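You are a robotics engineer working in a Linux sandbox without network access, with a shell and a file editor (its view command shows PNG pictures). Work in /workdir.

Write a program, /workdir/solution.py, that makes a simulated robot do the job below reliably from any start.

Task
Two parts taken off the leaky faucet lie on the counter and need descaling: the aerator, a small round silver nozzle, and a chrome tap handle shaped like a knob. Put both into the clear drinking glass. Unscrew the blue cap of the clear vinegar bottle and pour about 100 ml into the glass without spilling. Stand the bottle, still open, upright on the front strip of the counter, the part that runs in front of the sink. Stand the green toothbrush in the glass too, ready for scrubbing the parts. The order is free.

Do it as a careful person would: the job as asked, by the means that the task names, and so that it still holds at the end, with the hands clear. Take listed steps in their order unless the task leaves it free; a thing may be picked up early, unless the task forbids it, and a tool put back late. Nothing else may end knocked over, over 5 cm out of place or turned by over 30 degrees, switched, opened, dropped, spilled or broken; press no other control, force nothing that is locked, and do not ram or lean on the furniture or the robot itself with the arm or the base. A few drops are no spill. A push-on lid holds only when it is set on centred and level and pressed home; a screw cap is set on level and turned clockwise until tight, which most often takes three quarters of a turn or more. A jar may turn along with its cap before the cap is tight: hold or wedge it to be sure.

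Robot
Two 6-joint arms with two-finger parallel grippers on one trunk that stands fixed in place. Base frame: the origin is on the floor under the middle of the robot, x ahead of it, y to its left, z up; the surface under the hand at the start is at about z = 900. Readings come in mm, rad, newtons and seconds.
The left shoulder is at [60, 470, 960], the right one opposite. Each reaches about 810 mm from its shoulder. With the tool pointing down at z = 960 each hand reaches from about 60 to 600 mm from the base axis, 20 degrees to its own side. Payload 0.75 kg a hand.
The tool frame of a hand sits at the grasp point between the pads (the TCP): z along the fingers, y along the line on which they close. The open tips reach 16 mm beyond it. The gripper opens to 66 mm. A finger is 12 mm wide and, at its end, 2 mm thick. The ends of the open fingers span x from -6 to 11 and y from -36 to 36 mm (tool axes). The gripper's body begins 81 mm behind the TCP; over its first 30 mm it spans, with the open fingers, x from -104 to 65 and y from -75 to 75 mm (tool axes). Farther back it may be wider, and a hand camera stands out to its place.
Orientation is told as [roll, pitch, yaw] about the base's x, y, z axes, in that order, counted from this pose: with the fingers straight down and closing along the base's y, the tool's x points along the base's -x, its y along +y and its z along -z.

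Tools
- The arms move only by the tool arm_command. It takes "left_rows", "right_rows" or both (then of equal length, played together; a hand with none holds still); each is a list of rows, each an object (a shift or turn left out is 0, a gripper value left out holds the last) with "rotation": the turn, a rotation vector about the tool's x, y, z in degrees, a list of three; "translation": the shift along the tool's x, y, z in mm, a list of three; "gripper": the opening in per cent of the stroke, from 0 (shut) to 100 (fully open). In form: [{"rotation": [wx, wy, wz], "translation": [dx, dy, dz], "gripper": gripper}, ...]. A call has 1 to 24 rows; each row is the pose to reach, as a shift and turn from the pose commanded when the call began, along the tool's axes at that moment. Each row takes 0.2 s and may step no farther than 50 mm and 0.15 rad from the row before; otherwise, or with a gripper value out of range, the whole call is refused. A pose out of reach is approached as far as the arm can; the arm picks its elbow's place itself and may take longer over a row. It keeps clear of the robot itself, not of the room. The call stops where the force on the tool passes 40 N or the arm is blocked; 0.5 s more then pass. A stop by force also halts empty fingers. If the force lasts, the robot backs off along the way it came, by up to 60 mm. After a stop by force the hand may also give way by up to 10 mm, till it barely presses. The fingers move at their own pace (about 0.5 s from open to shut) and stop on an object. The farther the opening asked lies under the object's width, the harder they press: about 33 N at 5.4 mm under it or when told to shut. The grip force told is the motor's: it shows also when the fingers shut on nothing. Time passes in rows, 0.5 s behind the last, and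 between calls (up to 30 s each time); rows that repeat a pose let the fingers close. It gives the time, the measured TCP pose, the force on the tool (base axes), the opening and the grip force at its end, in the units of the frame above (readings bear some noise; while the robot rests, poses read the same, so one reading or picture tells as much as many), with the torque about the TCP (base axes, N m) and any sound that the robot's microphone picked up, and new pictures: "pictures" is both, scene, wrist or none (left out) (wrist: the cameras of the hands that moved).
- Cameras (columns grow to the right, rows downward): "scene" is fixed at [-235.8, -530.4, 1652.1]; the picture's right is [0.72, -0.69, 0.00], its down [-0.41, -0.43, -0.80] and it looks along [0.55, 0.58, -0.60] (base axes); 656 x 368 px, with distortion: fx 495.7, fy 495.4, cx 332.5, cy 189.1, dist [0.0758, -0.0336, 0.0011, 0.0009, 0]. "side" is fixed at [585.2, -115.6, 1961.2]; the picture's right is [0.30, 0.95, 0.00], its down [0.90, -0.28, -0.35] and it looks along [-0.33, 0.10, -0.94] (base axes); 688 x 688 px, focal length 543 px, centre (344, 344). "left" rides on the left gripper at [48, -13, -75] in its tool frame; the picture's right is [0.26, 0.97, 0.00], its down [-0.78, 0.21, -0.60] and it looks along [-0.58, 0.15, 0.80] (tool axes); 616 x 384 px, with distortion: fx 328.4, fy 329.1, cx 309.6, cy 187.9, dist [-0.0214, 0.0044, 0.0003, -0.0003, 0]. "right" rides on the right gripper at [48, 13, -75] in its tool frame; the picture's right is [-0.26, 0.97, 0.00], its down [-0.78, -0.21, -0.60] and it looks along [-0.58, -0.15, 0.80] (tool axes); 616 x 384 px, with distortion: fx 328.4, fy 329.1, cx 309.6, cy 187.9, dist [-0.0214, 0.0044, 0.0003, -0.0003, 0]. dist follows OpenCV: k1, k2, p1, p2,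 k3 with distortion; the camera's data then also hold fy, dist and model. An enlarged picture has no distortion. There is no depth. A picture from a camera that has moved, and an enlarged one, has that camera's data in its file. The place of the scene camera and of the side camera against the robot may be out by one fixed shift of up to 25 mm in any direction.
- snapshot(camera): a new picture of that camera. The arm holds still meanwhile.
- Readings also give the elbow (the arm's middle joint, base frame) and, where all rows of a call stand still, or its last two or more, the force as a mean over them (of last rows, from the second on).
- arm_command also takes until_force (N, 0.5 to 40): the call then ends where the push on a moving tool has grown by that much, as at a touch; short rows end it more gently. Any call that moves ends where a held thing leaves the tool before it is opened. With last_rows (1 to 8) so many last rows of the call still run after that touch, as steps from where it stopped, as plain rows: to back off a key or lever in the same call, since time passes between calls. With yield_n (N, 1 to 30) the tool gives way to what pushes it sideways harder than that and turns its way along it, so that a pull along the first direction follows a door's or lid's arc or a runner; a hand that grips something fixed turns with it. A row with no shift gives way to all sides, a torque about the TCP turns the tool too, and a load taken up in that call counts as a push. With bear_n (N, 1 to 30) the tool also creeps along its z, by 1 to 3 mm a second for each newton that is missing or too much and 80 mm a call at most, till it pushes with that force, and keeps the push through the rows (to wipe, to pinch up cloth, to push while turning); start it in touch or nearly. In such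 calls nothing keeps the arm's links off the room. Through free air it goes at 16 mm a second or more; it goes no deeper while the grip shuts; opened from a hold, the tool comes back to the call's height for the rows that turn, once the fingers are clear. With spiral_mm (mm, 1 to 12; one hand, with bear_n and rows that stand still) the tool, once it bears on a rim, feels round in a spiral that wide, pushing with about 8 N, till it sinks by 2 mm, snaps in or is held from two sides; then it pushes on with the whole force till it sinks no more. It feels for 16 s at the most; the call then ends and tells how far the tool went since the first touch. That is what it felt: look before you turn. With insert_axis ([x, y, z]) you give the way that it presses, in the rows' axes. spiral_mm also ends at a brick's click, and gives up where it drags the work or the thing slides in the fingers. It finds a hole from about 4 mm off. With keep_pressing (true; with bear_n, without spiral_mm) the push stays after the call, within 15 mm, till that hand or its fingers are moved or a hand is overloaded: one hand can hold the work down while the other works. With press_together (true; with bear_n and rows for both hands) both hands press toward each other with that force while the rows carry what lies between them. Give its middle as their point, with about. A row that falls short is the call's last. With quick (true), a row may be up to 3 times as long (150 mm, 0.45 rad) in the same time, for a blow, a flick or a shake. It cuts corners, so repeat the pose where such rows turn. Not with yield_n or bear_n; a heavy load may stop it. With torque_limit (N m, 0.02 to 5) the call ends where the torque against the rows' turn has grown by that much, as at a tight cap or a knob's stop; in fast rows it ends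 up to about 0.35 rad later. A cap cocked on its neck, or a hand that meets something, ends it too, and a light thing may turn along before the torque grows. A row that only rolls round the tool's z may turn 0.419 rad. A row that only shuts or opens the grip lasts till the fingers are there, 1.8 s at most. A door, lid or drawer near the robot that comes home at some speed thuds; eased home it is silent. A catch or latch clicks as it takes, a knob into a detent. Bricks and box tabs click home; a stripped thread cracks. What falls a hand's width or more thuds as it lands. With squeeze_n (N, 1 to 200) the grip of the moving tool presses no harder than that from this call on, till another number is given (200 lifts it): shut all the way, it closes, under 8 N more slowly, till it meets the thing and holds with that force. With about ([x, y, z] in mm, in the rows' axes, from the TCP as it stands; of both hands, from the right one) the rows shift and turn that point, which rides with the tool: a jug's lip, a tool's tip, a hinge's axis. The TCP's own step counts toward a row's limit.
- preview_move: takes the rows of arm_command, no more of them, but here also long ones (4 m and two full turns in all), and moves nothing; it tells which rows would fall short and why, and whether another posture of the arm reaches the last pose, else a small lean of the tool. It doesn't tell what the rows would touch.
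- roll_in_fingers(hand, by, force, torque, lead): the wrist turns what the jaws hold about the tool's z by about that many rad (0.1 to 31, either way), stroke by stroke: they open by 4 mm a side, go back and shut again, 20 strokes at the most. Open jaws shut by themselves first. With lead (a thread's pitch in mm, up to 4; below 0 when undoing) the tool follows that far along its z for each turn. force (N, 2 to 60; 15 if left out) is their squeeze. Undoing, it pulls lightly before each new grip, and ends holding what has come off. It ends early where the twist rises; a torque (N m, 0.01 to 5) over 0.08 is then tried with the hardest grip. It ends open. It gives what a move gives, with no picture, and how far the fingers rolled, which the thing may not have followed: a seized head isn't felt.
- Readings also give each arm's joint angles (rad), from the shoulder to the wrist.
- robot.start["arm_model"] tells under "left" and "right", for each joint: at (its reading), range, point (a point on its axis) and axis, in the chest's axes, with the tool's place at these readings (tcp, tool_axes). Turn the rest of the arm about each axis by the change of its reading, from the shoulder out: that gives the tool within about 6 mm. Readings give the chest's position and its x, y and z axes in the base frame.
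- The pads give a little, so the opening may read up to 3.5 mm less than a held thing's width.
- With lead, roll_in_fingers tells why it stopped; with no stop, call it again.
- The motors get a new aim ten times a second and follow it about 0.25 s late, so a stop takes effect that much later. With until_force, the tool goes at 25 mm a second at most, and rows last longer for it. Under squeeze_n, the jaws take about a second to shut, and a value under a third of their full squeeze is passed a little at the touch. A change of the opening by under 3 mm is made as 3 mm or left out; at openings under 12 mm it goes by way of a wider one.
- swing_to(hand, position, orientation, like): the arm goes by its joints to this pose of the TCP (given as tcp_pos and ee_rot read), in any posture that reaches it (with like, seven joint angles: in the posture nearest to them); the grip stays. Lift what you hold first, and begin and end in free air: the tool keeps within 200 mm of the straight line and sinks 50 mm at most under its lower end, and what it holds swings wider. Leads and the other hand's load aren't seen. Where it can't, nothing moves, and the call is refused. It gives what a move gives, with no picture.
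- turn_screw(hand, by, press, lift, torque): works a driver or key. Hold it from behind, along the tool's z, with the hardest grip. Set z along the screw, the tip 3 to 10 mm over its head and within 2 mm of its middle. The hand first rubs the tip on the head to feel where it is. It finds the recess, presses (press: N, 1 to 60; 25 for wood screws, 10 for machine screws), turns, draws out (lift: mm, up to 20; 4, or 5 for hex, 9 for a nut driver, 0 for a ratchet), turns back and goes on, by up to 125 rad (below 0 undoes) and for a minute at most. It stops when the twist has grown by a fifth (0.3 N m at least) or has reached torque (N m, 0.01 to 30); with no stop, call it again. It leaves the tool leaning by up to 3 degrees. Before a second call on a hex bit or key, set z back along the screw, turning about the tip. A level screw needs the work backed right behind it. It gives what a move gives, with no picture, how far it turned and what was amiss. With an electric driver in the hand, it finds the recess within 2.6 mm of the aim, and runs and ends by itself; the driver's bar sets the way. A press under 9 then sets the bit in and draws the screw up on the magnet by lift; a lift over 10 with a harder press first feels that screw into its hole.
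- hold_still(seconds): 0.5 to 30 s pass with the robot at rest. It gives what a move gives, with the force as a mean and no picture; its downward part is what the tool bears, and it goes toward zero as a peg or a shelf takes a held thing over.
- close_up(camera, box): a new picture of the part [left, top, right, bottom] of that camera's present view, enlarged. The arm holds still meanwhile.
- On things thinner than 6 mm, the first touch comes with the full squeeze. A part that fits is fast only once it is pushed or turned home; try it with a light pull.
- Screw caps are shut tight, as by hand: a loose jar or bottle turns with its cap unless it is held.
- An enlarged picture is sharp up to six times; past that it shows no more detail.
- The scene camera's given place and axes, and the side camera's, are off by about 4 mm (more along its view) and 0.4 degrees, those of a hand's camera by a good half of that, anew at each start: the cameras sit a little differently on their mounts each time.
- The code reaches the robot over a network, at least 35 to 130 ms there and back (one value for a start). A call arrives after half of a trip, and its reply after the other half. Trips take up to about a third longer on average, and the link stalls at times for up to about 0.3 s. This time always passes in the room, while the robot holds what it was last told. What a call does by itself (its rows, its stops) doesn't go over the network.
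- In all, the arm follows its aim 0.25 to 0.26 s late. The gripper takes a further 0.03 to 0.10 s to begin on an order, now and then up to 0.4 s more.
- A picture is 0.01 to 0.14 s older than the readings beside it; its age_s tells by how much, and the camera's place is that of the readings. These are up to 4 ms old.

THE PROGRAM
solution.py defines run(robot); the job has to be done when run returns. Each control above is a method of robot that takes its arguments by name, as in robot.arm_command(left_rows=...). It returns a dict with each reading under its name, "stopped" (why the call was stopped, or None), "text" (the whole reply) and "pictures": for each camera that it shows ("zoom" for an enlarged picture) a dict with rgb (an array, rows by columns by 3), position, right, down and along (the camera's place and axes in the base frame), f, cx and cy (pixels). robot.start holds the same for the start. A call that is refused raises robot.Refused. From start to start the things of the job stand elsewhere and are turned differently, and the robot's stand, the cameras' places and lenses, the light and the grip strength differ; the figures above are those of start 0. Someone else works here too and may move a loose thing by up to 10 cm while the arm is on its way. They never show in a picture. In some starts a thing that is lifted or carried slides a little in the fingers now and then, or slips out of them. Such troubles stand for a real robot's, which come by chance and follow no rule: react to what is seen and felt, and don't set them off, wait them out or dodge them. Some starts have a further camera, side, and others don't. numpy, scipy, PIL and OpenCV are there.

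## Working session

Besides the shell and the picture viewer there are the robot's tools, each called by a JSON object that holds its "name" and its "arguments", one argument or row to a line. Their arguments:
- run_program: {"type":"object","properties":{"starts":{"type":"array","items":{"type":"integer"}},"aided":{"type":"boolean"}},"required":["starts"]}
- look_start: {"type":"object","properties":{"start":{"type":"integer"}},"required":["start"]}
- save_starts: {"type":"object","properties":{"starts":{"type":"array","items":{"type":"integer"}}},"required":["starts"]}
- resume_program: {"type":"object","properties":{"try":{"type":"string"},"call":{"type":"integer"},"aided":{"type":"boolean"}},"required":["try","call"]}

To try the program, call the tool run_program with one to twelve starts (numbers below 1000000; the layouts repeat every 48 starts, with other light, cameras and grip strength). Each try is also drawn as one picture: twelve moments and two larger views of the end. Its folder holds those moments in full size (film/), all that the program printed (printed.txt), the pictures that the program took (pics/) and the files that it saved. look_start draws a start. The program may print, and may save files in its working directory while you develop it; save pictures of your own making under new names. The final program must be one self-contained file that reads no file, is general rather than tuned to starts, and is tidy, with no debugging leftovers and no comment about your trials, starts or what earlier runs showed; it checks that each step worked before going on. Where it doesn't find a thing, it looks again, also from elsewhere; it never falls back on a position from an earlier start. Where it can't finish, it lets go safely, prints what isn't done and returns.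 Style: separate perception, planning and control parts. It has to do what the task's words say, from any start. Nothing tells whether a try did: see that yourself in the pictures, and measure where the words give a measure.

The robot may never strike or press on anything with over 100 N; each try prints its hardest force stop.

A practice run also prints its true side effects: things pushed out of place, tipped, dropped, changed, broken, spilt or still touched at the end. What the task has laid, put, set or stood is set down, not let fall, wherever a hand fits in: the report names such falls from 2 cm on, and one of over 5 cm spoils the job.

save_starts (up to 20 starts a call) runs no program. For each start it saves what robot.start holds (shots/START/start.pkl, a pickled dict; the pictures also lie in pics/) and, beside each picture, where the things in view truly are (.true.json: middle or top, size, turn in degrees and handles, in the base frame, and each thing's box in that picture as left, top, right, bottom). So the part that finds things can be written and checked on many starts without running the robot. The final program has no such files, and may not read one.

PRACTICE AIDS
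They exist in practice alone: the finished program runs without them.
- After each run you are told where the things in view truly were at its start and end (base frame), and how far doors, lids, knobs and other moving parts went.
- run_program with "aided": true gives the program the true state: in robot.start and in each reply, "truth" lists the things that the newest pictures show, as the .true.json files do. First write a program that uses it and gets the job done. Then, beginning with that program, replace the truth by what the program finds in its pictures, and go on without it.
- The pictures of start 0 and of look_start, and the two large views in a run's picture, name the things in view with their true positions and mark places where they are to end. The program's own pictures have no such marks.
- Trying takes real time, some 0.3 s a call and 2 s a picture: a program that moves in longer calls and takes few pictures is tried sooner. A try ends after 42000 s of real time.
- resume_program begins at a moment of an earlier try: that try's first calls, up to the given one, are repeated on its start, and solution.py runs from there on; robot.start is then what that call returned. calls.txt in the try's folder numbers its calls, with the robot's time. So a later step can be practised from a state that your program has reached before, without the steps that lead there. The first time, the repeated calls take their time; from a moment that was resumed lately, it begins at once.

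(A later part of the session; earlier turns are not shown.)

View /workdir/v/a.png

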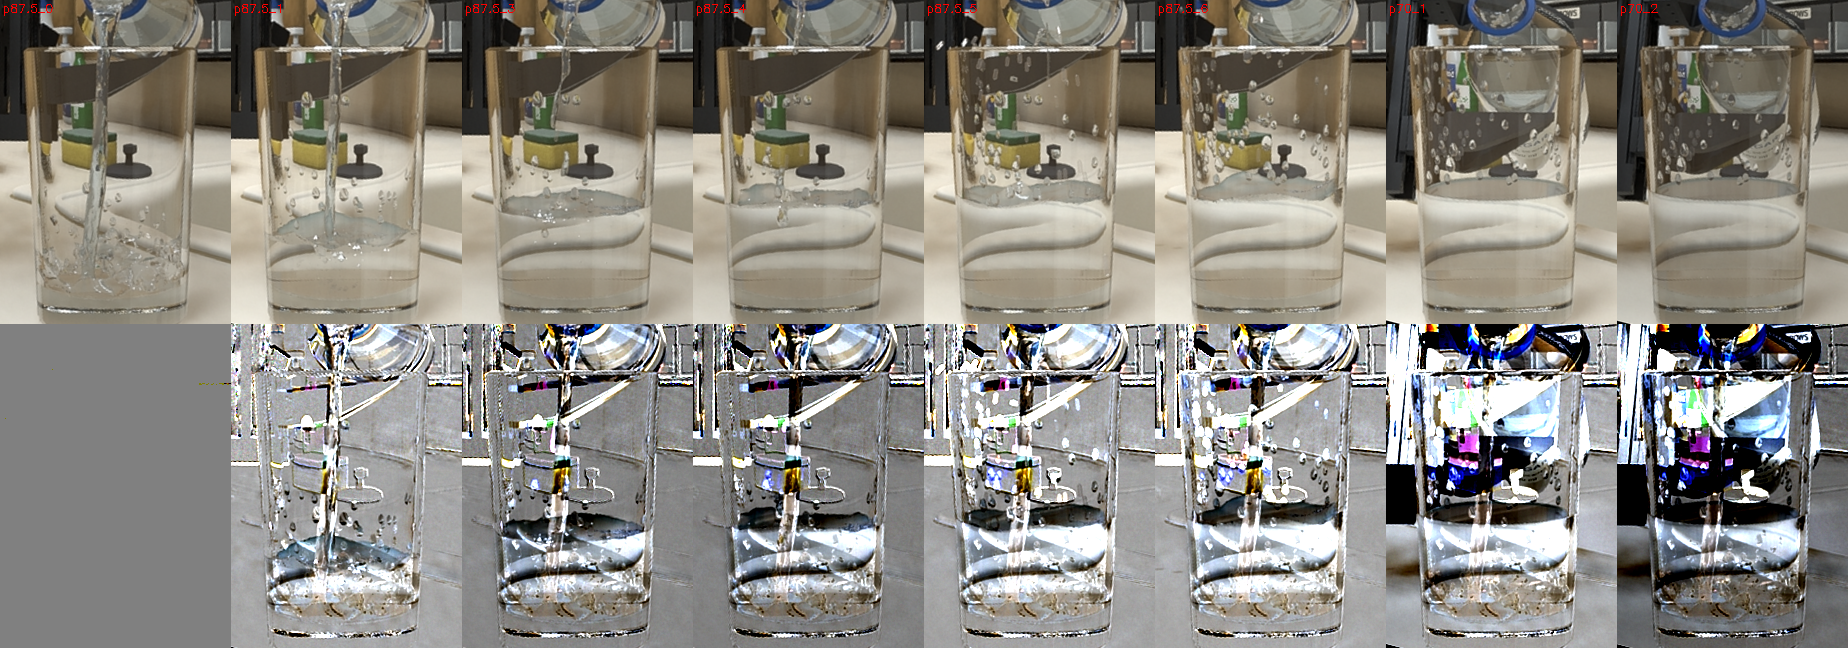

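```bash
cd /workdir && ls && wc -l src/* && cat src/a_head.py src/b_view.py
```

```text
__pycache__
cal.py
cal022.pkl
dev.py
dev2.py
dev3.py
exp1.py
exp2.py
fit0.py
grid.py
ja.py
kin.py
layouts.pkl
lm.pkl
lm.py
marks.pkl
mont.py
o0.txt
o1.txt
opt_survey.py
pics
plot.py
pv.py
reach.py
runs
sheet.py
shots
solution.py
spy.py
src
st.py
start0
summ.py
summ2.py
sv.py
t_cal.py
t_cal2.py
t_cal3.py
t_cal4.py
t_cal5.py
t_chain.py
t_parts.py
tags.py
truecal.pkl
v
  204 src/a_head.py
  132 src/b_view.py
  256 src/c_find.py
  129 src/e_arm.py
  721 total
"""Descaling job: vinegar, two faucet parts and a toothbrush go into a drinking glass.

The program has four parts. Perception finds the things in the hand cameras' pictures and
calibrates the arms on them. Planning picks hands, grasps and paths that keep clear of what
stands on the counter. Control moves the soft arms. The job strings these together and checks
each step. Lengths are in mm, angles in rad, poses are 4 x 4 matrices in the base frame.
"""
import itertools
import warnings
from collections import namedtuple
from functools import cached_property

import cv2
import numpy as np
from scipy import ndimage
from scipy.optimize import least_squares
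from scipy.spatial.transform import Rotation

deg = np.radians

COUNTER = 900.0
OPEN = 66.0

# Solids of revolution are given as (height, radius) rows.
GLASS = np.array([(0, 31.0), (110, 36.0)])
GLASS_WALL = 2.7
GLASS_FLOOR = COUNTER + 15.5
RIM = COUNTER + 110
BOTTLE = np.array([(0, 32.5), (135, 32.5), (145, 31), (157, 25.7), (167, 21.5), (177, 17.5), (187, 14.3),
                   (199, 14.3), (200, 16), (221, 16)])
KNOB = np.array([(0, 19.0), (40, 17.0), (41, 27.0), (48, 27.0)])
CAP_MIDDLE = 213.0      # heights on the bottle
COLLAR = 201.0
MOUTH = 218.0
NECK_RADIUS = 12.5
DOSE = 100.0            # ml


class Setback(Exception):
    """A step cannot go on as planned."""


# ======================================================================================
# Geometry and kinematics
# ======================================================================================

UP = np.array([0.0, 0.0, 1.0])


def norm(v):
    return np.linalg.norm(v, axis=-1)


def unit(v):
    return np.asarray(v, float) / norm(v)[..., None]


def wrap(angle):
    return (angle + np.pi) % (2 * np.pi) - np.pi


def heading(angle):
    """Level unit vector(s) at that azimuth."""
    return np.stack([np.cos(angle), np.sin(angle), np.zeros_like(angle)], -1)


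def azimuth(v):
    return np.arctan2(v[..., 1], v[..., 0])


def spin(axis, angle):
    """Pose(s) turned about the x, y or z axis (0, 1, 2)."""
    angle = np.asarray(angle, float)
    pose = np.zeros(angle.shape + (4, 4)) + np.eye(4)
    i, j = (axis + 1) % 3, (axis + 2) % 3
    pose[..., i, i] = pose[..., j, j] = np.cos(angle)
    pose[..., j, i] = np.sin(angle)
    pose[..., i, j] = -np.sin(angle)
    return pose


def shift(v):
    v = np.asarray(v, float)
    pose = np.zeros(v.shape[:-1] + (4, 4)) + np.eye(4)
    pose[..., :3, 3] = v
    return pose


def turn(rotvec):
    pose = np.eye(4)
    pose[:3, :3] = Rotation.from_rotvec(rotvec).as_matrix()
    return pose


def rotvec(pose):
    return Rotation.from_matrix(pose[..., :3, :3]).as_rotvec()


def place(pose):
    return pose[..., :3, 3]


def carry(pose, points):
    """The points (n x 3) of a body at the given pose(s)."""
    return points @ np.swapaxes(pose[..., :3, :3], -1, -2) + pose[..., None, :3, 3]


def attitude(toward, lean, roll=0.0):
    """A tool that leans from straight down toward an azimuth and is then rolled about its z."""
    return spin(2, toward) @ spin(1, np.pi - np.asarray(lean)) @ spin(2, roll)


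def between(start, end, step, angle_step=0.08):
    """Poses on the straight line from start (left out) to end."""
    move, rotation = place(end) - place(start), rotvec(inv(start) @ end)
    count = int(max(norm(move) / step, norm(rotation) / angle_step)) + 1
    return np.array([shift(move * t) @ start @ turn(rotation * t) for t in np.arange(1, count + 1) / count])


def grid(*values):
    """All combinations of the values, as one flat array each."""
    return [a.ravel() for a in np.meshgrid(*values, indexing="ij")]


def lathe(profile, count=16):
    """Points on a solid of revolution that stands on the origin."""
    height, angle = grid(profile[:, 0], np.arange(count) * 2 * np.pi / count)
    return heading(angle) * np.repeat(profile[:, 1], count)[:, None] + UP * height[:, None]


inv = np.linalg.inv
JOINTS = [0, 1, 3, 4, 5, 6]     # the third entry of the robot's joint lists does not move


class Chain:
    """Closed-form kinematics of one arm.

    `error` holds what the six joint readings fall short by, then the turn and the shift by which
    the arm's foot sits off its given place.
    """

    def __init__(self, model, chest):
        points, at = np.array(model["point"])[JOINTS] + chest, np.array(model["at"])[JOINTS]
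        self.limits = np.array(model["range"])[JOINTS]
        self.shoulder = points[1]
        upper = points[2] - points[1]
        self.upper = norm(upper)
        self.fore = norm(points[4] - points[2])
        self.hand = norm(model["tcp"] + chest - points[4])
        axes = np.array(model["axis"])[JOINTS]
        self.signs = np.ones(6)
        self.signs[[0, 3, 5]] = np.sign([axes[0] @ UP, axes[3] @ (points[4] - points[2]), axes[5] @ model["tool_axes"][2]])
        self.crank = np.arctan2(upper @ heading(self.signs[0] * at[0]), upper[2]) - at[1]
        self.error = np.zeros(12)

    def foot(self, error):
        return shift(self.shoulder + error[9:12]) @ turn(error[6:9])

    def frames(self, q, error=None):
        """Poses of shoulder, elbow, wrist and tool at the joint readings q."""
        error = self.error if error is None else error
        a = np.moveaxis((q + error[:6]) * self.signs, -1, 0)
        shoulder = self.foot(error) @ spin(2, a[0]) @ spin(1, a[1] + self.crank)
        elbow = shoulder @ shift(UP * self.upper) @ spin(1, a[2] - self.crank)
        wrist = elbow @ shift(UP * self.fore) @ spin(2, a[3])
        return shoulder, elbow, wrist, wrist @ spin(1, a[4]) @ spin(2, a[5]) @ shift(UP * self.hand)

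    def tool(self, q, error=None):
        return self.frames(q, error)[3]

    def as_read(self, q):
        return self.tool(q, np.zeros(12))

    def solve(self, pose):
        """Joint readings for the pose(s), elbow up and forearm unflipped; NaN where out of reach."""
        pose = inv(self.foot(self.error)) @ pose
        wrist = place(pose) - self.hand * pose[..., :3, 2]
        span, toward = norm(wrist), azimuth(wrist)
        with np.errstate(invalid="ignore"):
            bend = np.arccos((span ** 2 - self.upper ** 2 - self.fore ** 2) / (2 * self.upper * self.fore))
        upper = np.arccos(wrist[..., 2] / span) - np.arctan2(self.fore * np.sin(bend), self.upper + self.fore * np.cos(bend))
        rest = spin(1, -upper - bend) @ spin(2, -toward) @ pose
        along, across = rest[..., 0, 2], rest[..., 1, 2]
        twist = np.arctan2(along * across, along ** 2 + 1e-4)
        pitch = np.arctan2(along * np.cos(twist) + across * np.sin(twist), rest[..., 2, 2])
        rest = spin(1, -pitch) @ spin(2, -twist) @ rest
        roll = np.arctan2(rest[..., 1, 0], rest[..., 0, 0])
        angles = np.stack([toward, upper - self.crank, bend + self.crank, twist, pitch, roll], -1)
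        q = wrap(angles * self.signs - self.error[:6])
        inside = ((q > self.limits[:, 0] + 0.06) & (q < self.limits[:, 1] - 0.06)).all(-1)
        return np.where((inside & (span < self.upper + self.fore - 11))[..., None], q, np.nan)

    def toward(self, point):
        """Azimuth of the arm's plane through the point(s)."""
        foot = self.foot(self.error)
        return azimuth(heading(azimuth((point - place(foot)) @ foot[:3, :3])) @ foot[:3, :3].T)

    def aim(self, point, lean, roll=0.0):
        """The pose(s) with the TCP at the point and the tool in the arm's plane."""
        return shift(point) @ attitude(self.toward(point), lean, roll)

    def stretch(self, q):
        """Distance of the wrist from the shoulder."""
        return norm(place(self.frames(q)[2]) - self.shoulder)


# ======================================================================================
# Perception
# ======================================================================================

def disc(radius):
    return cv2.getStructuringElement(cv2.MORPH_ELLIPSE, (2 * int(radius) + 1,) * 2)


def blur(image, sigma):
    return cv2.GaussianBlur(image, (0, 0), sigma)


class Camera:
    """A hand camera; `skew` is the turn and shift by which it sits off its given mount."""

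    def __init__(self, chain, picture, q):
        self.chain = chain
        self.skew = np.zeros(6)
        self.white = np.full(3, 180.0)      # the counter's colour as this camera sees it
        self.lens = Lens(self, picture, q)

    def pose(self, q, mount=None, errors=None):
        errors = np.r_[self.chain.error, self.skew] if errors is None else errors
        mount = self.lens.mount if mount is None else mount
        return self.chain.tool(q, errors[:12]) @ shift(errors[15:]) @ turn(errors[12:15]) @ mount


class Lens:
    """How a picture maps points in the camera's axes to pixels, and where it sits on the tool."""

    def __init__(self, camera, picture, q):
        given = shift(picture["position"])
        given[:3, :3] = np.c_[picture["right"], picture["down"], picture["along"]]
        self.mount = inv(camera.chain.as_read(q)) @ given
        self.focal = np.array([picture["f"], picture.get("fy", picture["f"])])
        self.centre = np.array([picture["cx"], picture["cy"]])
        self.dist = np.array(picture.get("dist", np.zeros(5)), float)
        self.size = np.array(picture["rgb"].shape[1::-1])

    def pixels(self, points):
        depth = np.maximum(points[..., 2], 0.3 * norm(points))
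        x, y = points[..., 0] / depth, points[..., 1] / depth
        k1, k2, p1, p2, k3 = self.dist
        r = x * x + y * y
        bulge = 1 + r * (k1 + r * (k2 + r * k3))
        bent = [x * bulge + 2 * p1 * x * y + p2 * (r + 2 * x * x), y * bulge + p1 * (r + 2 * y * y) + 2 * p2 * x * y]
        return np.stack(bent, -1) * self.focal + self.centre

    def rays(self, pixels):
        flat = ((pixels - self.centre) / self.focal).reshape(-1, 1, 2)
        flat = cv2.undistortPoints(flat, np.eye(3), self.dist).reshape(np.shape(pixels))
        return np.concatenate([flat, np.ones_like(flat[..., :1])], -1)


class View:
    """A picture with the pose that the present calibration gives it."""

    def __init__(self, camera, picture, q):
        self.camera, self.q, self.rgb = camera, q, picture["rgb"]
        self.lens = Lens(camera, picture, q)

    def pose(self, errors=None):
        return self.camera.pose(self.q, self.lens.mount, errors)

    @property
    def eye(self):
        return place(self.pose())

    def project(self, points, errors=None):
        pose = self.pose(errors)
        return self.lens.pixels((points - place(pose)) @ pose[:3, :3])

    def rays(self, pixels):
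        return self.lens.rays(pixels) @ self.pose()[:3, :3].T

    def on_level(self, pixels, z):
        rays = self.rays(pixels)
        return self.eye + rays * ((z - self.eye[2]) / rays[..., 2:])

    def scale(self, point):
        """Pixels per mm at that point."""
        pose = self.pose()
        return self.lens.focal[0] / max((point - place(pose)) @ pose[:3, 2], 30)

    def sample(self, image, points):
        """The image's values at an array (rows x columns x 3) of points; 0 outside the picture."""
        return cv2.remap(image, self.project(points).astype(np.float32), None, cv2.INTER_LINEAR)

    @cached_property
    def tone(self):
        """The colours relative to the counter's."""
        return (self.rgb / self.camera.white).astype(np.float32)

    @cached_property
    def grey(self):
        return self.tone.mean(2)

    def tint(self, channel):
        """How far one colour channel stands out over the other two."""
        tone = blur(self.tone, 0.6)
        return (tone[..., channel] - np.delete(tone, channel, 2).max(2)) / (tone[..., channel] + 0.1)

    @cached_property
    def clear(self):
        """1 where the picture shows the counter or things on it, 0 on the robot, the floor and the walls."""
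        dark = (self.grey < 0.5) & (self.tint(2) < 0.25) & (self.tint(1) < 0.15)
        dark = np.pad(cv2.morphologyEx(dark.astype(np.uint8), cv2.MORPH_OPEN, disc(3)), 1, constant_values=1)
        labels = cv2.connectedComponents(dark)[1]
        return 1 - cv2.dilate((labels == labels[0, 0]).astype(np.uint8), disc(2))[1:-1, 1:-1].astype(np.float32)

    @cached_property
    def odd(self):
        """How far each pixel's colour is off that of the plain counter around it, as a share."""
        small = cv2.resize(self.tone, None, fx=0.25, fy=0.25, interpolation=cv2.INTER_AREA)
        clear = cv2.resize(self.clear, small.shape[1::-1], interpolation=cv2.INTER_AREA) > 0.99
        ray = self.rays(self.lens.size / 2)
        sigma = 7 * self.lens.focal[0] * max(-ray[2], 0.4) / (self.eye[2] - COUNTER)
        plain = np.ones_like(small)
        for limit in (0.35, 0.15, 0.08):
            weight = (clear & (abs(small / plain - 1).max(2) < limit)).astype(np.float32)[..., None]
            plain = (blur(small * weight, sigma) + 0.01 * plain) / (blur(weight, sigma)[..., None] + 0.01)
        return abs(blur(self.tone, 0.6) / cv2.resize(plain, self.grey.shape[::-1]) - 1).max(2)

    def past(self, outlines):
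        """`clear`, less what lies behind the bodies with these outline points."""
        clear = self.clear.copy()
        for points in outlines:
            if ((points - self.eye) @ self.pose()[:3, 2]).min() > 20:
                cv2.fillConvexPoly(clear, cv2.convexHull(self.project(points).astype(np.int32)), 0)
        return clear
```

```bash
cd /workdir && cat src/c_find.py src/e_arm.py
```

```text
class Sheet:
    """A level grid of points, onto which pictures are laid to see things at their true size."""

    def __init__(self, low, high, z, step):
        self.low, self.step = np.array([*low[:2], z], float), step
        x, y = np.meshgrid(np.arange(low[0], high[0], step), np.arange(low[1], high[1], step), indexing="ij")
        self.points = np.dstack([x, y, np.full_like(x, z)])

    @classmethod
    def around(cls, middle, half, z, step):
        return cls(middle[:2] - half, middle[:2] + half + step / 2, z, step)

    def point(self, index):
        return self.low + self.step * np.array([*index, 0])

    def mean(self, image, inner, outer):
        """The image's mean over a ring around each point."""
        span = np.arange(-int(outer / self.step) - 1, int(outer / self.step) + 2) * self.step
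        radius = np.hypot(*np.meshgrid(span, span))
        ring = np.clip(np.minimum(outer - radius, radius - inner if inner else outer) / self.step + 0.5, 0, 1)
        return cv2.filter2D(image, -1, ring / ring.sum(), borderType=cv2.BORDER_CONSTANT)

    def peaks(self, score, least, spacing=25, most=4):
        """(point, score) of the highest local maxima."""
        top = np.argwhere((score > least) & (score == ndimage.maximum_filter(score, 2 * int(spacing / self.step) + 1)))
        found = []
        for i, j in sorted(top, key=lambda index: -score[tuple(index)])[:most]:
            patch = np.pad(score, 1, mode="edge")[i:i + 3, j:j + 3]
            offset = [(v[2] - v[0]) / max(4 * v[1] - 2 * v[0] - 2 * v[2], 1e-9) for v in (patch[:, 1], patch[1])]
            found.append((self.point(np.add([i, j], offset)), float(score[i, j])))
        return found


Sighting = namedtuple("Sighting", "view pixel score")
ZONE = np.array([(200.0, -560.0), (770.0, 640.0)])      # the part of the counter that the arms can work on
LEVEL = {"bottle": COUNTER + CAP_MIDDLE, "glass": RIM, "toothbrush": COUNTER + 7, "aerator": COUNTER + 5, "knob": COUNTER + 46}


def inside(point, zone):
    return ((point[..., :2] > zone[0]) & (point[..., :2] < zone[1])).all(-1)


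def patches(view, mask, z):
    """Each whole, unhidden patch of the mask: its middle pixel, its area and its outline laid on level z."""
    count, labels, stats, middles = cv2.connectedComponentsWithStats(ndimage.binary_fill_holes(mask).astype(np.uint8))
    blocked = set(labels[cv2.erode(view.clear, disc(1)) < 0.5])
    for label in range(1, count):
        if stats[label, 4] < 20 or view.rays(middles[label])[2] > -0.3:
            continue
        pixels = np.argwhere(labels == label)[:, ::-1].astype(float)
        if (pixels < 1).any() or (pixels > view.lens.size - 2).any():
            continue
        points = view.on_level(pixels, z)
        drop = (view.eye[2] - z) / view.lens.focal[0]
        areas = drop ** 2 / abs(view.rays(pixels)[:, 2]) ** 3
        yield points, areas, label in blocked


def spread(points, areas):
    """Middle, length, width and long axis of the rectangle that has the points' second moments."""
    middle = np.average(points, 0, areas)
    variances, axes = np.linalg.eigh(np.cov(points[:, :2].T, aweights=areas))
    width, length = np.sqrt(12 * np.maximum(variances, 0))
    return middle, length, width, np.array([*axes[:, 1], 0])


def find_caps(view, zone):
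    for points, areas, blocked in patches(view, view.tint(2) > 0.2, LEVEL["bottle"]):
        middle, length, width, _ = spread(points, areas)
        slant = norm((view.eye - middle)[:2]) / (view.eye - middle)[2]
        share = areas.sum() / (np.pi * 16 ** 2 + 32 * 20.5 * slant)
        if inside(middle, zone) and 0.75 < share < 1.25 and 23 < width < 34 and slant < 2 and not blocked:
            yield middle, 1.0


def green_grips(view, zone):
    """Middle and direction of each patch that looks like the toothbrush's green grip."""
    for points, areas, blocked in patches(view, view.tint(1) > 0.13, LEVEL["toothbrush"]):
        middle, length, width, axis = spread(points, areas)
        if inside(middle, zone) and 57 < length < 80 and 8 < width < 26 and not blocked:
            yield middle, axis


def find_grips(view, zone):
    return [(middle, 1.0) for middle, _ in green_grips(view, zone)]


def find_rims(view, zone):
    sheet = Sheet(zone[0] - 40, zone[1] + 40, RIM, 1.25)
    clear = view.sample(view.clear, sheet.points)
    grey = view.sample(view.grey, sheet.points)
    closed = cv2.morphologyEx(grey, cv2.MORPH_CLOSE, disc(3))
    line = np.clip((closed - grey) / (closed + 0.05), 0, 0.3) * clear
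    score = np.max([sheet.mean(line, radius - 1.2, radius + 1.2) for radius in (33.6, 34.6, 35.6)], 0)
    return sheet.peaks((score - sheet.mean(line, 38, 44)) / 0.2, 0.35)


FINDERS = {"bottle": find_caps, "glass": find_rims, "toothbrush": find_grips}


def fuse(views, sheet, outlines):
    """How odd each point of the sheet looks on average, and the weight of the views that show it."""
    total, weights = np.zeros((2, *sheet.points.shape[:2]), np.float32)
    for view in views:
        steep = unit(view.eye - sheet.points)[..., 2].astype(np.float32)
        weight = view.sample(view.past(outlines), sheet.points) * np.clip(steep, 0, 1) ** 2
        total += weight * view.sample(np.clip(view.odd - 0.06, 0, 0.3) / 0.3, sheet.points)
        weights += weight
    return total / (weights + 0.1), weights


def find_parts(views, kind, zone, outlines, step=1.5):
    """(point, score) of the places that look like the aerator or the knob's top."""
    inner, gap, outer = {"aerator": (12.5, 16, 26), "knob": (15, 23, 36)}[kind]
    sheet = Sheet(zone[0] - outer, zone[1] + outer, LEVEL[kind], step)
    odd, weights = fuse(views, sheet, outlines)
    shown = np.minimum(weights / 0.3, 1)
    around = sheet.mean(odd * shown, gap, outer) / np.maximum(sheet.mean(shown, gap, outer), 0.3)
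    score = blur(sheet.mean(odd, 0, inner) - 1.3 * around, 1.5 / step)
    return [(point, value) for point, value in sheet.peaks(score, 0.1, most=8) if inside(point, zone)]


def fin_direction(views, top, outlines):
    """The azimuth in which the knob's pointer stands out from its top."""
    angles, radii = np.meshgrid(np.arange(72) * deg(5), np.arange(19.0, 28), indexing="ij")
    points = top + heading(angles) * radii[..., None]
    total, weights = np.zeros((2, 72))
    for view in views:
        tone = view.sample(blur(view.tone, max(0.5, view.scale(top))), points)
        ridge = abs(2 * tone - np.roll(tone, 4, 0) - np.roll(tone, -4, 0)).max(2)
        shown = ndimage.minimum_filter1d(view.sample(view.past(outlines), points).min(1), 11, mode="wrap")
        weight = shown * unit(view.eye - top)[2] ** 4
        total += weight * np.minimum(ridge, 0.6).mean(1)
        weights += weight
    return deg(5) * ndimage.gaussian_filter1d(total / (weights + 0.3), 1.5, mode="wrap").argmax()


def brush_direction(seen, grip, outlines):
    """The azimuth from the toothbrush's green grip to its head."""
    axes = [axis for s in seen for _, axis in green_grips(s.view, grip[:2] + [[-8], [8]])]
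    angle = np.angle(np.exp(2j * azimuth(np.array(axes))).sum()) / 2
    reach, across = np.meshgrid(np.arange(66.0, 130, 2), np.arange(-24.0, 25, 2), indexing="ij")
    strength = []
    for toward in (angle, angle + np.pi):
        points = grip + heading(toward) * reach[..., None] + heading(toward + np.pi / 2) * across[..., None]
        odd = sum(s.view.sample(np.minimum(s.view.odd, 0.3) * s.view.past(outlines), points) for s in seen)
        strength.append(odd[abs(across) < 9].mean() - odd[abs(across) > 15].mean())
    return angle + np.pi * (strength[1] > strength[0])


def find_edge(views):
    """The x of the counter's front edge."""
    sheet = Sheet((150, -450), (560, 450), COUNTER, 3.0)
    bright = sum(view.sample((view.grey > 0.6) * view.clear, sheet.points) for view in views)
    rise = np.diff(np.median(bright, 1))
    return sheet.points[ndimage.gaussian_filter1d(rise, 1).argmax(), 0, 0] - 1.5


def find_clutter(views, edge, outlines):
    """Points (n x 3) of whatever else stands on the counter: no view sees plain counter through them."""
    found, standing = [], True
    masks = [(view, view.past(outlines), cv2.erode((view.odd < 0.13).astype(np.float32), disc(1))) for view in views]
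    for z in COUNTER + np.arange(5, 160, 10):
        sheet = Sheet((edge + 10, ZONE[0, 1]), ZONE[1] + 60, z, 8.0)
        shown = sum(view.sample(clear, sheet.points) for view, clear, _ in masks)
        free = sum(view.sample(clear * plain, sheet.points) for view, clear, plain in masks)
        standing = (shown > 1.5) & (free < 0.25 * shown) & standing
        found.append(sheet.points[standing & (ndimage.uniform_filter(standing * 9.0, 3) > 3.5)])
        standing = ndimage.binary_dilation(standing)
    return np.vstack(found)


def sightings(views, kind, zone=ZONE):
    return [Sighting(view, view.project(point), score) for view in views for point, score in FINDERS[kind](view, zone)]


def agree(seen, z, tolerance):
    """The place on level z that most views agree on, with their sightings."""
    if not seen:
        return None, []
    points = np.array([s.view.on_level(s.pixel, z) for s in seen])
    best = (0, None, [])
    for middle in points:
        for _ in range(2):
            apart = norm(points - middle)
            nearest = {id(seen[i].view): i for i in np.argsort(-apart) if apart[i] < tolerance}
            members = list(nearest.values())
            middle = np.median(points[members], 0)
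        support = sum(seen[i].score for i in members)
        if support > best[0]:
            best = (support, middle, [seen[i] for i in members])
    return best[1:]


def fingertips(views):
    """Pixels of the open fingers' outer corners, from pictures with differing backgrounds."""
    bright = blur(np.percentile([view.grey for view in views], 85, axis=0).astype(np.float32), 0.5)
    lens, found = views[0].lens, []
    guesses = lens.pixels(carry(inv(lens.mount), TIPS))
    for guess, other in zip(guesses, guesses[::-1]):
        x, y = np.meshgrid(*(np.arange(-22, 22, 0.2) + guess[:, None]))
        patch = cv2.remap(bright, x.astype(np.float32), y.astype(np.float32), cv2.INTER_LINEAR)
        finger = patch < np.percentile(patch, [10, 90]).mean()
        labels = ndimage.label(finger)[0]
        finger = labels == np.bincount(labels[finger]).argmax()
        corner = np.c_[x[finger], y[finger]]
        toward = unit(other - guess)
        found.append(corner[np.argmax(corner @ (toward + np.array([toward[1], -toward[0]]) * np.sign(toward[0]) * 1.3))])
    return np.array(found)


TIPS = np.array([(8.25, 33.1, 16.0), (8.25, -33.1, 16.0)])
ERROR_SPREAD = np.r_[deg([0.35, 0.55, 0.35, 2.2, 1.6, 2.4, 0.4, 0.6, 0.6]), 4, 3, 3, deg([0.2, 0.2, 0.2]), 2, 2, 2]
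ERROR_FREE = deg([(-15, 10, 85, 0, 85, 0), (15, 10, 85, 0, 85, 0), (0, 40, 55, 0, 85, 0), (0, 10, 55, 0, 115, 0)])


def calibrate(cameras, tips, marks):
    """Fit the arms' and cameras' errors so that all sightings of each mark (point, sightings, noise) meet.

    The errors are taken to be small where the hand points down in front of its shoulder (ERROR_FREE).
    """
    tables = []
    for camera in cameras:
        own = [(index, s, noise) for index, (_, seen, noise) in enumerate(marks) for s in seen if s.view.camera is camera]
        tables.append([np.array(column) for column in zip(*[
            (index, s.view.q, s.view.lens.mount, s.view.lens.rays(s.pixel)[:2], noise) for index, s, noise in own])])
    start = np.array([point for point, _, _ in marks])
    count = len(ERROR_SPREAD) * len(cameras)

    def unpack(x):
        return x[:count].reshape(len(cameras), -1) * ERROR_SPREAD, start + np.pad(x[count:].reshape(-1, 2), ((0, 0), (0, 1)))

    def residuals(x, softness):
        errors, points = unpack(x)
        misses, priors = [], [x[:count]]
        for camera, error, table, tip in zip(cameras, errors, tables, tips):
            priors.append(place(camera.chain.tool(ERROR_FREE, error) - camera.chain.as_read(ERROR_FREE)).ravel() / 3.5)
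            mount = shift(error[15:]) @ turn(error[12:15]) @ camera.lens.mount
            misses.append((camera.lens.pixels(carry(inv(mount), TIPS)) - tip) / 1.5)
            if table:
                index, q, mounts, flat, noise = table
                local = carry(inv(camera.pose(q, mounts, error)), points[index, None])[:, 0]
                misses.append((local[:, :2] / local[:, 2:] - flat) * camera.lens.focal / noise[:, None])
        misses = np.vstack(misses)
        size = norm(misses)[:, None] / softness + 1e-9
        return np.r_[(misses * np.sqrt(np.log1p(size ** 2)) / size).ravel(), np.concatenate(priors)]

    x = np.r_[np.ravel([np.r_[camera.chain.error, camera.skew] / ERROR_SPREAD for camera in cameras]), np.zeros(2 * len(marks))]
    for softness in (20.0, 6.0, 2.0):
        x = least_squares(residuals, x, args=(softness,), max_nfev=12, ftol=1e-3).x
    errors, points = unpack(x)
    for camera, error in zip(cameras, errors):
        camera.chain.error, camera.skew = error[:12], error[12:]
    return points


# ======================================================================================
# Control
# ======================================================================================

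class Arm:
    """One arm with its gripper and camera. The aim leads the soft joints by their sag and friction."""

    def __init__(self, robot, hand):
        self.robot, self.hand = robot, hand
        self.chain = Chain(robot.start["arm_model"][hand], np.array(robot.start["chest position"]))
        self.side = np.sign(self.chain.shoulder[1])
        self.read(robot.start)
        self.aim = self.goal = self.q
        self.load = 0.0
        self.held = None
        self.camera = Camera(self.chain, robot.start["pictures"][hand], self.q)

    def read(self, reply):
        self.q = np.array(reply[self.hand + "_joint angles"])[JOINTS]
        self.width = reply[self.hand + "_grip_width"]
        self.clock = reply["clock"]

    @property
    def pose(self):
        return self.chain.tool(self.q)

    @property
    def miss(self):
        """Where the TCP is, seen from where it was sent."""
        return place(self.pose) - place(self.chain.tool(self.goal))

    def give(self, q):
        """Sag and friction band of the joints at q."""
        shoulder, elbow, wrist, tool = self.chain.frames(q)
        pivots = np.array([place(frame) for frame in (shoulder, shoulder, elbow, wrist, wrist, wrist)])
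        axes = np.array([UP, shoulder[:3, 1], elbow[:3, 1], wrist[:3, 2], wrist[:3, 1], tool[:3, 2]])
        masses = [((pivots[1] + pivots[2]) / 2, [0, 0.8, 0, 0, 0, 0]), ((pivots[2] + pivots[4]) / 2, [0, 0.8, 0.8, 0, 0, 0]),
                  ((pivots[4] + place(tool)) / 2, [0, 0.9, 0.9, 0.9, 0.9, 0]), (place(tool), self.load)]
        torque = self.chain.signs * sum((np.cross(centre - pivots, -9.81e-3 * UP) * axes).sum(1) * mass for centre, mass in masses)
        sag = np.array([0, 0.114, 0, 0, 0, 0]) + torque * [0, 0.169, 0.11, 0.455, 0.255, 0]
        friction = np.array([0.22, 0.527, 0, 0.25, 0.27, 0.25]) + abs(torque) * [0, 0.088, 0.11, 0, 0, 0]
        return deg(sag), deg(np.maximum(friction, 0.05))

    def lead(self, path):
        """The aims that make the joints follow the path."""
        q, aims = self.q, []
        sag, friction = self.give(q)
        play = np.clip((self.aim - q + sag) / friction, -1, 1)
        for following in path:
            play = np.clip(play + (following - q) / deg(0.1), -1, 1)
            sag, friction = self.give(following)
            aims.append(following - sag + friction * play)
            q = following
        return aims

    def send(self, aims, opening=None, **options):
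        steps, last = [], self.aim
        for aim in aims:
            step = inv(self.chain.as_read(last)) @ self.chain.as_read(aim)
            count = int(max(norm(place(step)) / 44, norm(rotvec(step)) / 0.14)) + 1
            steps += list(np.linspace(last, aim, count + 1)[1:])
            last = aim
        for first in range(0, len(steps), 24):
            batch = np.array(steps[first:first + 24])
            rows = [{"translation": place(pose).tolist(), "rotation": np.degrees(rotvec(pose)).tolist()}
                    for pose in inv(self.chain.as_read(self.aim)) @ self.chain.as_read(batch)]
            if opening is not None:
                rows = [dict(row, gripper=float(np.clip(100 * opening / OPEN, 0, 100))) for row in rows]
            self.finish(self.robot.arm_command(**{self.hand + "_rows": rows}, **options), batch[-1])

    def finish(self, reply, aim):
        self.read(reply)
        self.aim = aim
        if reply["stopped"]:
            self.aim = self.goal = self.q
            raise Setback(f"the {self.hand} arm stopped: {reply['stopped']}")

    def follow(self, path, opening=None):
        """Run through the joint path, one row for each of its points."""
        if np.isnan(path).any():
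            raise Setback(f"a pose is out of the {self.hand} arm's reach")
        self.goal = path[-1]
        self.send(self.lead(path), opening)

    def swing(self, q):
        """Go to q by the joints, which also works where the wrist passes through straight."""
        self.goal, aim = q, self.lead([q])[0]
        pose = self.chain.as_read(aim)
        with warnings.catch_warnings():
            warnings.simplefilter("ignore")
            angles = Rotation.from_matrix((pose @ spin(1, np.pi))[:3, :3]).as_euler("xyz")
        self.finish(self.robot.swing_to(hand=self.hand, position=place(pose).tolist(), orientation=angles.tolist(),
                                        like=np.insert(aim, 2, 0).tolist()), aim)
        self.wait(0.8)

    def glide(self, pose, step=15.0):
        """Move the tool on a straight line to the pose."""
        self.follow(self.chain.solve(between(self.chain.tool(self.goal), pose, step)))

    def trim(self, tolerance=1.0):
        """Work off what the joints are still short of their goal."""
        for _ in range(3):
            short = self.goal - self.q
            if norm(self.miss) < tolerance and abs(short).max() < deg(0.4):
                return
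            sag, friction = self.give(self.goal)
            lead = self.aim - self.q + sag
            lead = np.where(np.sign(short) * lead > 0.8 * friction, lead, 0.8 * np.sign(short) * friction)
            self.send([np.where(abs(short) > deg([0.07, 0.07, 0.07, 0.2, 0.15, 0.2]), self.goal - sag + lead, self.aim)] * 2)

    def grip(self, opening, **options):
        self.send([self.aim] * 2, opening, **options)

    def wait(self, seconds):
        self.read(self.robot.hold_still(seconds=seconds))

    def look(self):
        return View(self.camera, self.robot.snapshot(camera=self.hand)["pictures"][self.hand], self.q)

    def zoom(self, point, half):
        """An enlarged picture of what lies within `half` mm of the point."""
        lens, local = self.camera.lens, carry(inv(self.camera.pose(self.q)), point[None])[0]
        middle, reach = lens.pixels(local), half * lens.focal[0] * norm(local) / local[2] ** 2
        box = np.clip([middle - reach, middle + reach], 0, lens.size)
        if local[2] < 30 or (box[1] - box[0]).min() < 20:
            return self.look()
        return View(self.camera, self.robot.close_up(camera=self.hand, box=box.ravel().tolist())["pictures"]["zoom"], self.q)
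```

```bash
cd /workdir && cat spy.py sv.py sheet.py solution.py; cat fit0.py
```

```text
"""dev: logs every call of a run, and replays logged calls"""
import pickle,time,builtins,traceback,glob,os,numpy as np
np.set_printoptions(precision=1,suppress=True,linewidth=170)
def source(parts='*'):
    return ''.join(open(f).read() for f in sorted(glob.glob('/workdir/src/%s_*.py'%parts)))
def module(parts='*',extra=''):
    ns={'__name__':'sol'}; path='/tmp/sol_%d.py'%os.getpid(); open(path,'w').write(source(parts)+extra); exec(compile(open(path).read(),path,'exec'),ns); return ns
class End(BaseException): pass
class Spy:
    def __init__(s,robot,old=None,upto=0):
        s.robot=robot; s.old=old; s.upto=upto; s.start=old[0]['reply'] if old else robot.start; s.log=[dict(name='start',args={},reply=s.start)]
        s.Refused=robot.Refused if robot else type('Refused',(Exception,),{}); s.calls=0
    def __getattr__(s,name):
        def call(**k):
            n=len(s.log)
            if s.old and s.calls<s.upto:
                if n>=len(s.old): raise End()
                e=s.old[n]
                if e['name']!=name: print('replay differs at',n,e['name'],name); raise End()
                r=e['reply']
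            elif s.robot is None: raise End()
            else:
                try: r=getattr(s.robot,name)(**k)
                except s.Refused as err: r=str(err)
            s.log.append(dict(name=name,args=k,reply=r)); s.calls+=1
            if isinstance(r,str): raise s.Refused(r)
            return r
        return call
    def save(s): pickle.dump(s.log,open('log.pkl','wb'))
def load(run): return pickle.load(open(f'/workdir/runs/{run}/log.pkl','rb'))
from spy import *; from sheet import *
import types
globals().update({k:v for k,v in module().items() if not k.startswith('__')})
LAY=pickle.load(open('/workdir/layouts.pkl','rb'))
STARTS=[7,23,32,35,41,53]; RUN="023"
NAMES={'cap':'vinegar bottle','bottle':'vinegar bottle','glass':'glass','aerator':'aerator','knob':'cold tap handle','toothbrush':'toothbrush'}
def truth(s,n): return np.array(LAY[s%48][NAMES[n]]['centre'])
def views(run):
    L=load(run); r=types.SimpleNamespace(start=L[0]['reply']); arms={h:Arm(r,h) for h in('left','right')}; V=[]
    for e in L[1:]:
        if isinstance(e['reply'],str): continue
        if 'clock' in e['reply'] and 'left_joint angles' in e['reply'] and e['name'] not in('snapshot','close_up'):
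            for a in arms.values(): a.read(e['reply'])
        if e['name'] in('snapshot','close_up') and e['args']['camera'] in arms:
            a=arms[e['args']['camera']]; V.append(View(a.camera,list(e['reply']['pictures'].values())[0],a.q)); V[-1].hand=a.hand; V[-1].clock=e['reply'].get('clock',a.clock); V[-1].width=a.width
    return arms,V
def calibrated(run):
    import os
    arms,V=views(run); cams=[a.camera for a in arms.values()]
    for c in cams:
        px=np.concatenate([v.rgb[::4,::4].reshape(-1,3) for v in V if v.camera is c]); g=px.sum(1); c.white=np.median(px[g>=np.percentile(g,75)],0)
    f=f'/workdir/runs/{run}/cal.pkl'
    if not os.path.exists(f):
        tips=[fingertips([v for v in V if v.camera is c]) for c in cams]; S={k:sightings(V,k) for k in('bottle','glass','toothbrush')}
        for tol in(45,8): calibrate(cams,tips,[(*agree(S[k],LEVEL[k],tol),.3) for k in S])
        pickle.dump([(c.chain.error,c.skew) for c in cams],open(f,'wb'))
    for c,e in zip(cams,pickle.load(open(f,'rb'))): c.chain.error,c.skew=e
    return arms,V
import cv2,numpy as np
def sheet(ims,cols,path='/workdir/v/a.png',H=None,rgb=True):
    ims=[np.clip(i,0,255).astype(np.uint8) for i in ims]; ims=[np.dstack([i]*3) if i.ndim==2 else i for i in ims]
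    if H: ims=[cv2.resize(i,(int(i.shape[1]*H/i.shape[0]),H),interpolation=cv2.INTER_AREA if i.shape[0]>H else cv2.INTER_CUBIC) for i in ims]
    h=max(i.shape[0] for i in ims); w=max(i.shape[1] for i in ims); out=np.zeros((h*((len(ims)-1)//cols+1),w*cols,3),np.uint8)
    for k,i in enumerate(ims): out[k//cols*h:k//cols*h+i.shape[0],k%cols*w:k%cols*w+i.shape[1]]=i
    cv2.imwrite(path,out[...,::-1] if rgb else out)
def text(im,t,y=12,col=(255,0,0),s=.4):
    im=np.ascontiguousarray(np.clip(im,0,255).astype(np.uint8)); im=np.dstack([im]*3) if im.ndim==2 else im.copy(); cv2.putText(im,str(t),(2,y),0,s,col); return im
import sys; sys.path.insert(0,'/workdir')
from spy import *
globals().update(module())
SURVEY=deg([[15,-20,50,35,95,-155],[60,-20,55,-35,80,-115],[55,-15,60,-55,110,-95],[75,0,85,-65,55,-155],[55,-5,60,0,115,0],[70,-15,55,-5,70,140],[45,15,35,20,75,160],[35,25,40,-30,85,-150],[25,-25,55,0,90,155],[0,-5,65,55,85,135],[-20,-20,60,35,95,145]])
def run(robot):
    r=Spy(robot)
    try:
        arms=[Arm(r,h) for h in('left','right')]
        for a in arms: a.swing(deg([0,-20,60,0,100,0]))
        for a in arms:
            for q in SURVEY:
                a.swing(q); v=a.look(); print(a.hand,a.clock,a.miss,np.degrees(a.q-q),file=open('log.txt','a'))
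    finally: r.save()
from dev import *
import cv2
from scipy.optimize import least_squares
from scipy import ndimage as ndi
def blue(rgb):
    f=rgb.astype(np.float32); return (f[...,2]-f[...,0])/(f[...,2]+f[...,0]+20)
def frame(n):
    n=unit(n); a=unit(np.cross(n,[1,0.3,0.1])); return a,np.cross(n,a),n
ANG=np.arange(72)*2*np.pi/72; DIRS=np.c_[np.cos(ANG),np.sin(ANG)]
def hull(pic,c,n,rings):
    a,b,n=frame(n); t=np.arange(180)*np.pi/90; o=np.cos(t)[:,None]*a+np.sin(t)[:,None]*b
    U=np.vstack([proj(pic,c+h*n+r*o) for r,h in rings]); return U
def fit_cap(pic,c0,n0=(0,0,1),rings=((15,0),(16,-1),(16,-20.5)),tilt=0.06,dbg=None):
    B=cv2.GaussianBlur(blue(pic['rgb']),(0,0),1); lab,k=ndi.label(B>.14); u0=proj(pic,c0); R=16*pic['f']/((c0-pic['position'])@pic['along'])
    best=None
    for i,sl in enumerate(ndi.find_objects(lab)):
        m=lab==i+1
        if m.sum()>R*R*.8:
            cen=np.argwhere(m).mean(0)[::-1]; d=np.linalg.norm(cen-u0)
            if best is None or d<best[0]: best=(d,cen)
    if best is None: return None
    n0=unit(n0); mid=c0-8*n0; c=pic['position']+ray(pic,best[1])[0]*((mid-pic['position'])@pic['along'])+8*n0
    a,b,_=frame(n0); x=np.r_[c,0,0]
    for reach in(.45,.25,.1,.05):
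        U=hull(pic,x[:3],n0+x[3]*a+x[4]*b,rings); H=cv2.convexHull(U.astype(np.float32))[:,0]; H=np.vstack([H,H[:1]])
        L=np.r_[0,np.cumsum(np.linalg.norm(np.diff(H,axis=0),axis=1))]; s=np.linspace(0,L[-1],121)[:-1]
        at=lambda s:np.c_[np.interp(s%L[-1],L,H[:,0]),np.interp(s%L[-1],L,H[:,1])]
        P=at(s); T=at(s+1)-at(s-1); N=np.c_[T[:,1],-T[:,0]]; N/=np.linalg.norm(N,axis=1)[:,None]; N*=np.sign(((P-P.mean(0))*N).sum(1))[:,None]
        t=np.linspace(-1,1,41)*max(4,reach*R); S=P[:,None]+t[None,:,None]*N[:,None]
        pr=cv2.remap(B,S[...,0].astype(np.float32),S[...,1].astype(np.float32),cv2.INTER_LINEAR,borderMode=cv2.BORDER_REPLICATE)
        g=-ndi.gaussian_filter1d(pr,1.5,axis=1,order=1); j=g.argmax(1); ok=(pr.max(1)-pr.min(1)>.2)&(j>0)&(j<40)
        Q=(P+t[j][:,None]*N)[ok]; N=N[ok]
        f=lambda x:np.r_[((hull(pic,x[:3],n0+x[3]*a+x[4]*b,rings)@N.T).max(0)-(Q*N).sum(1))/max(1,R*.01),x[3:]/tilt*3]
        r=least_squares(f,x,loss='cauchy',f_scale=max(1,reach*10),diff_step=None,x_scale=[1,1,1,.02,.02],max_nfev=15); x=r.x
    if dbg is not None:
        im=bgr(pic); cv2.polylines(im,[cv2.convexHull(hull(pic,x[:3],n0+x[3]*a+x[4]*b,rings).astype(np.int32))],True,(0,0,255)); cv2.imwrite(dbg,im)
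    return x[:3],unit(n0+x[3]*a+x[4]*b),(abs(r.fun[:-2])<1.5).sum()/120
def wristpic(g,A):
    p0=g.log[0]['pictures'].get(A.h) or None
    st=pickle.load(open('/workdir/shots/0/start.pkl','rb')); p0=st['pictures'][A.h]; R0_=rpy2R(st[A.h+'_ee_rot']); t0=np.array(st[A.h+'_tcp_pos'])
    p,R=A.pose(); M=R@R0_.T; pic=dict(p0); pic['position']=p+M@(p0['position']-t0)
    for k in('right','down','along'): pic[k]=M@p0[k]
    return pic
```

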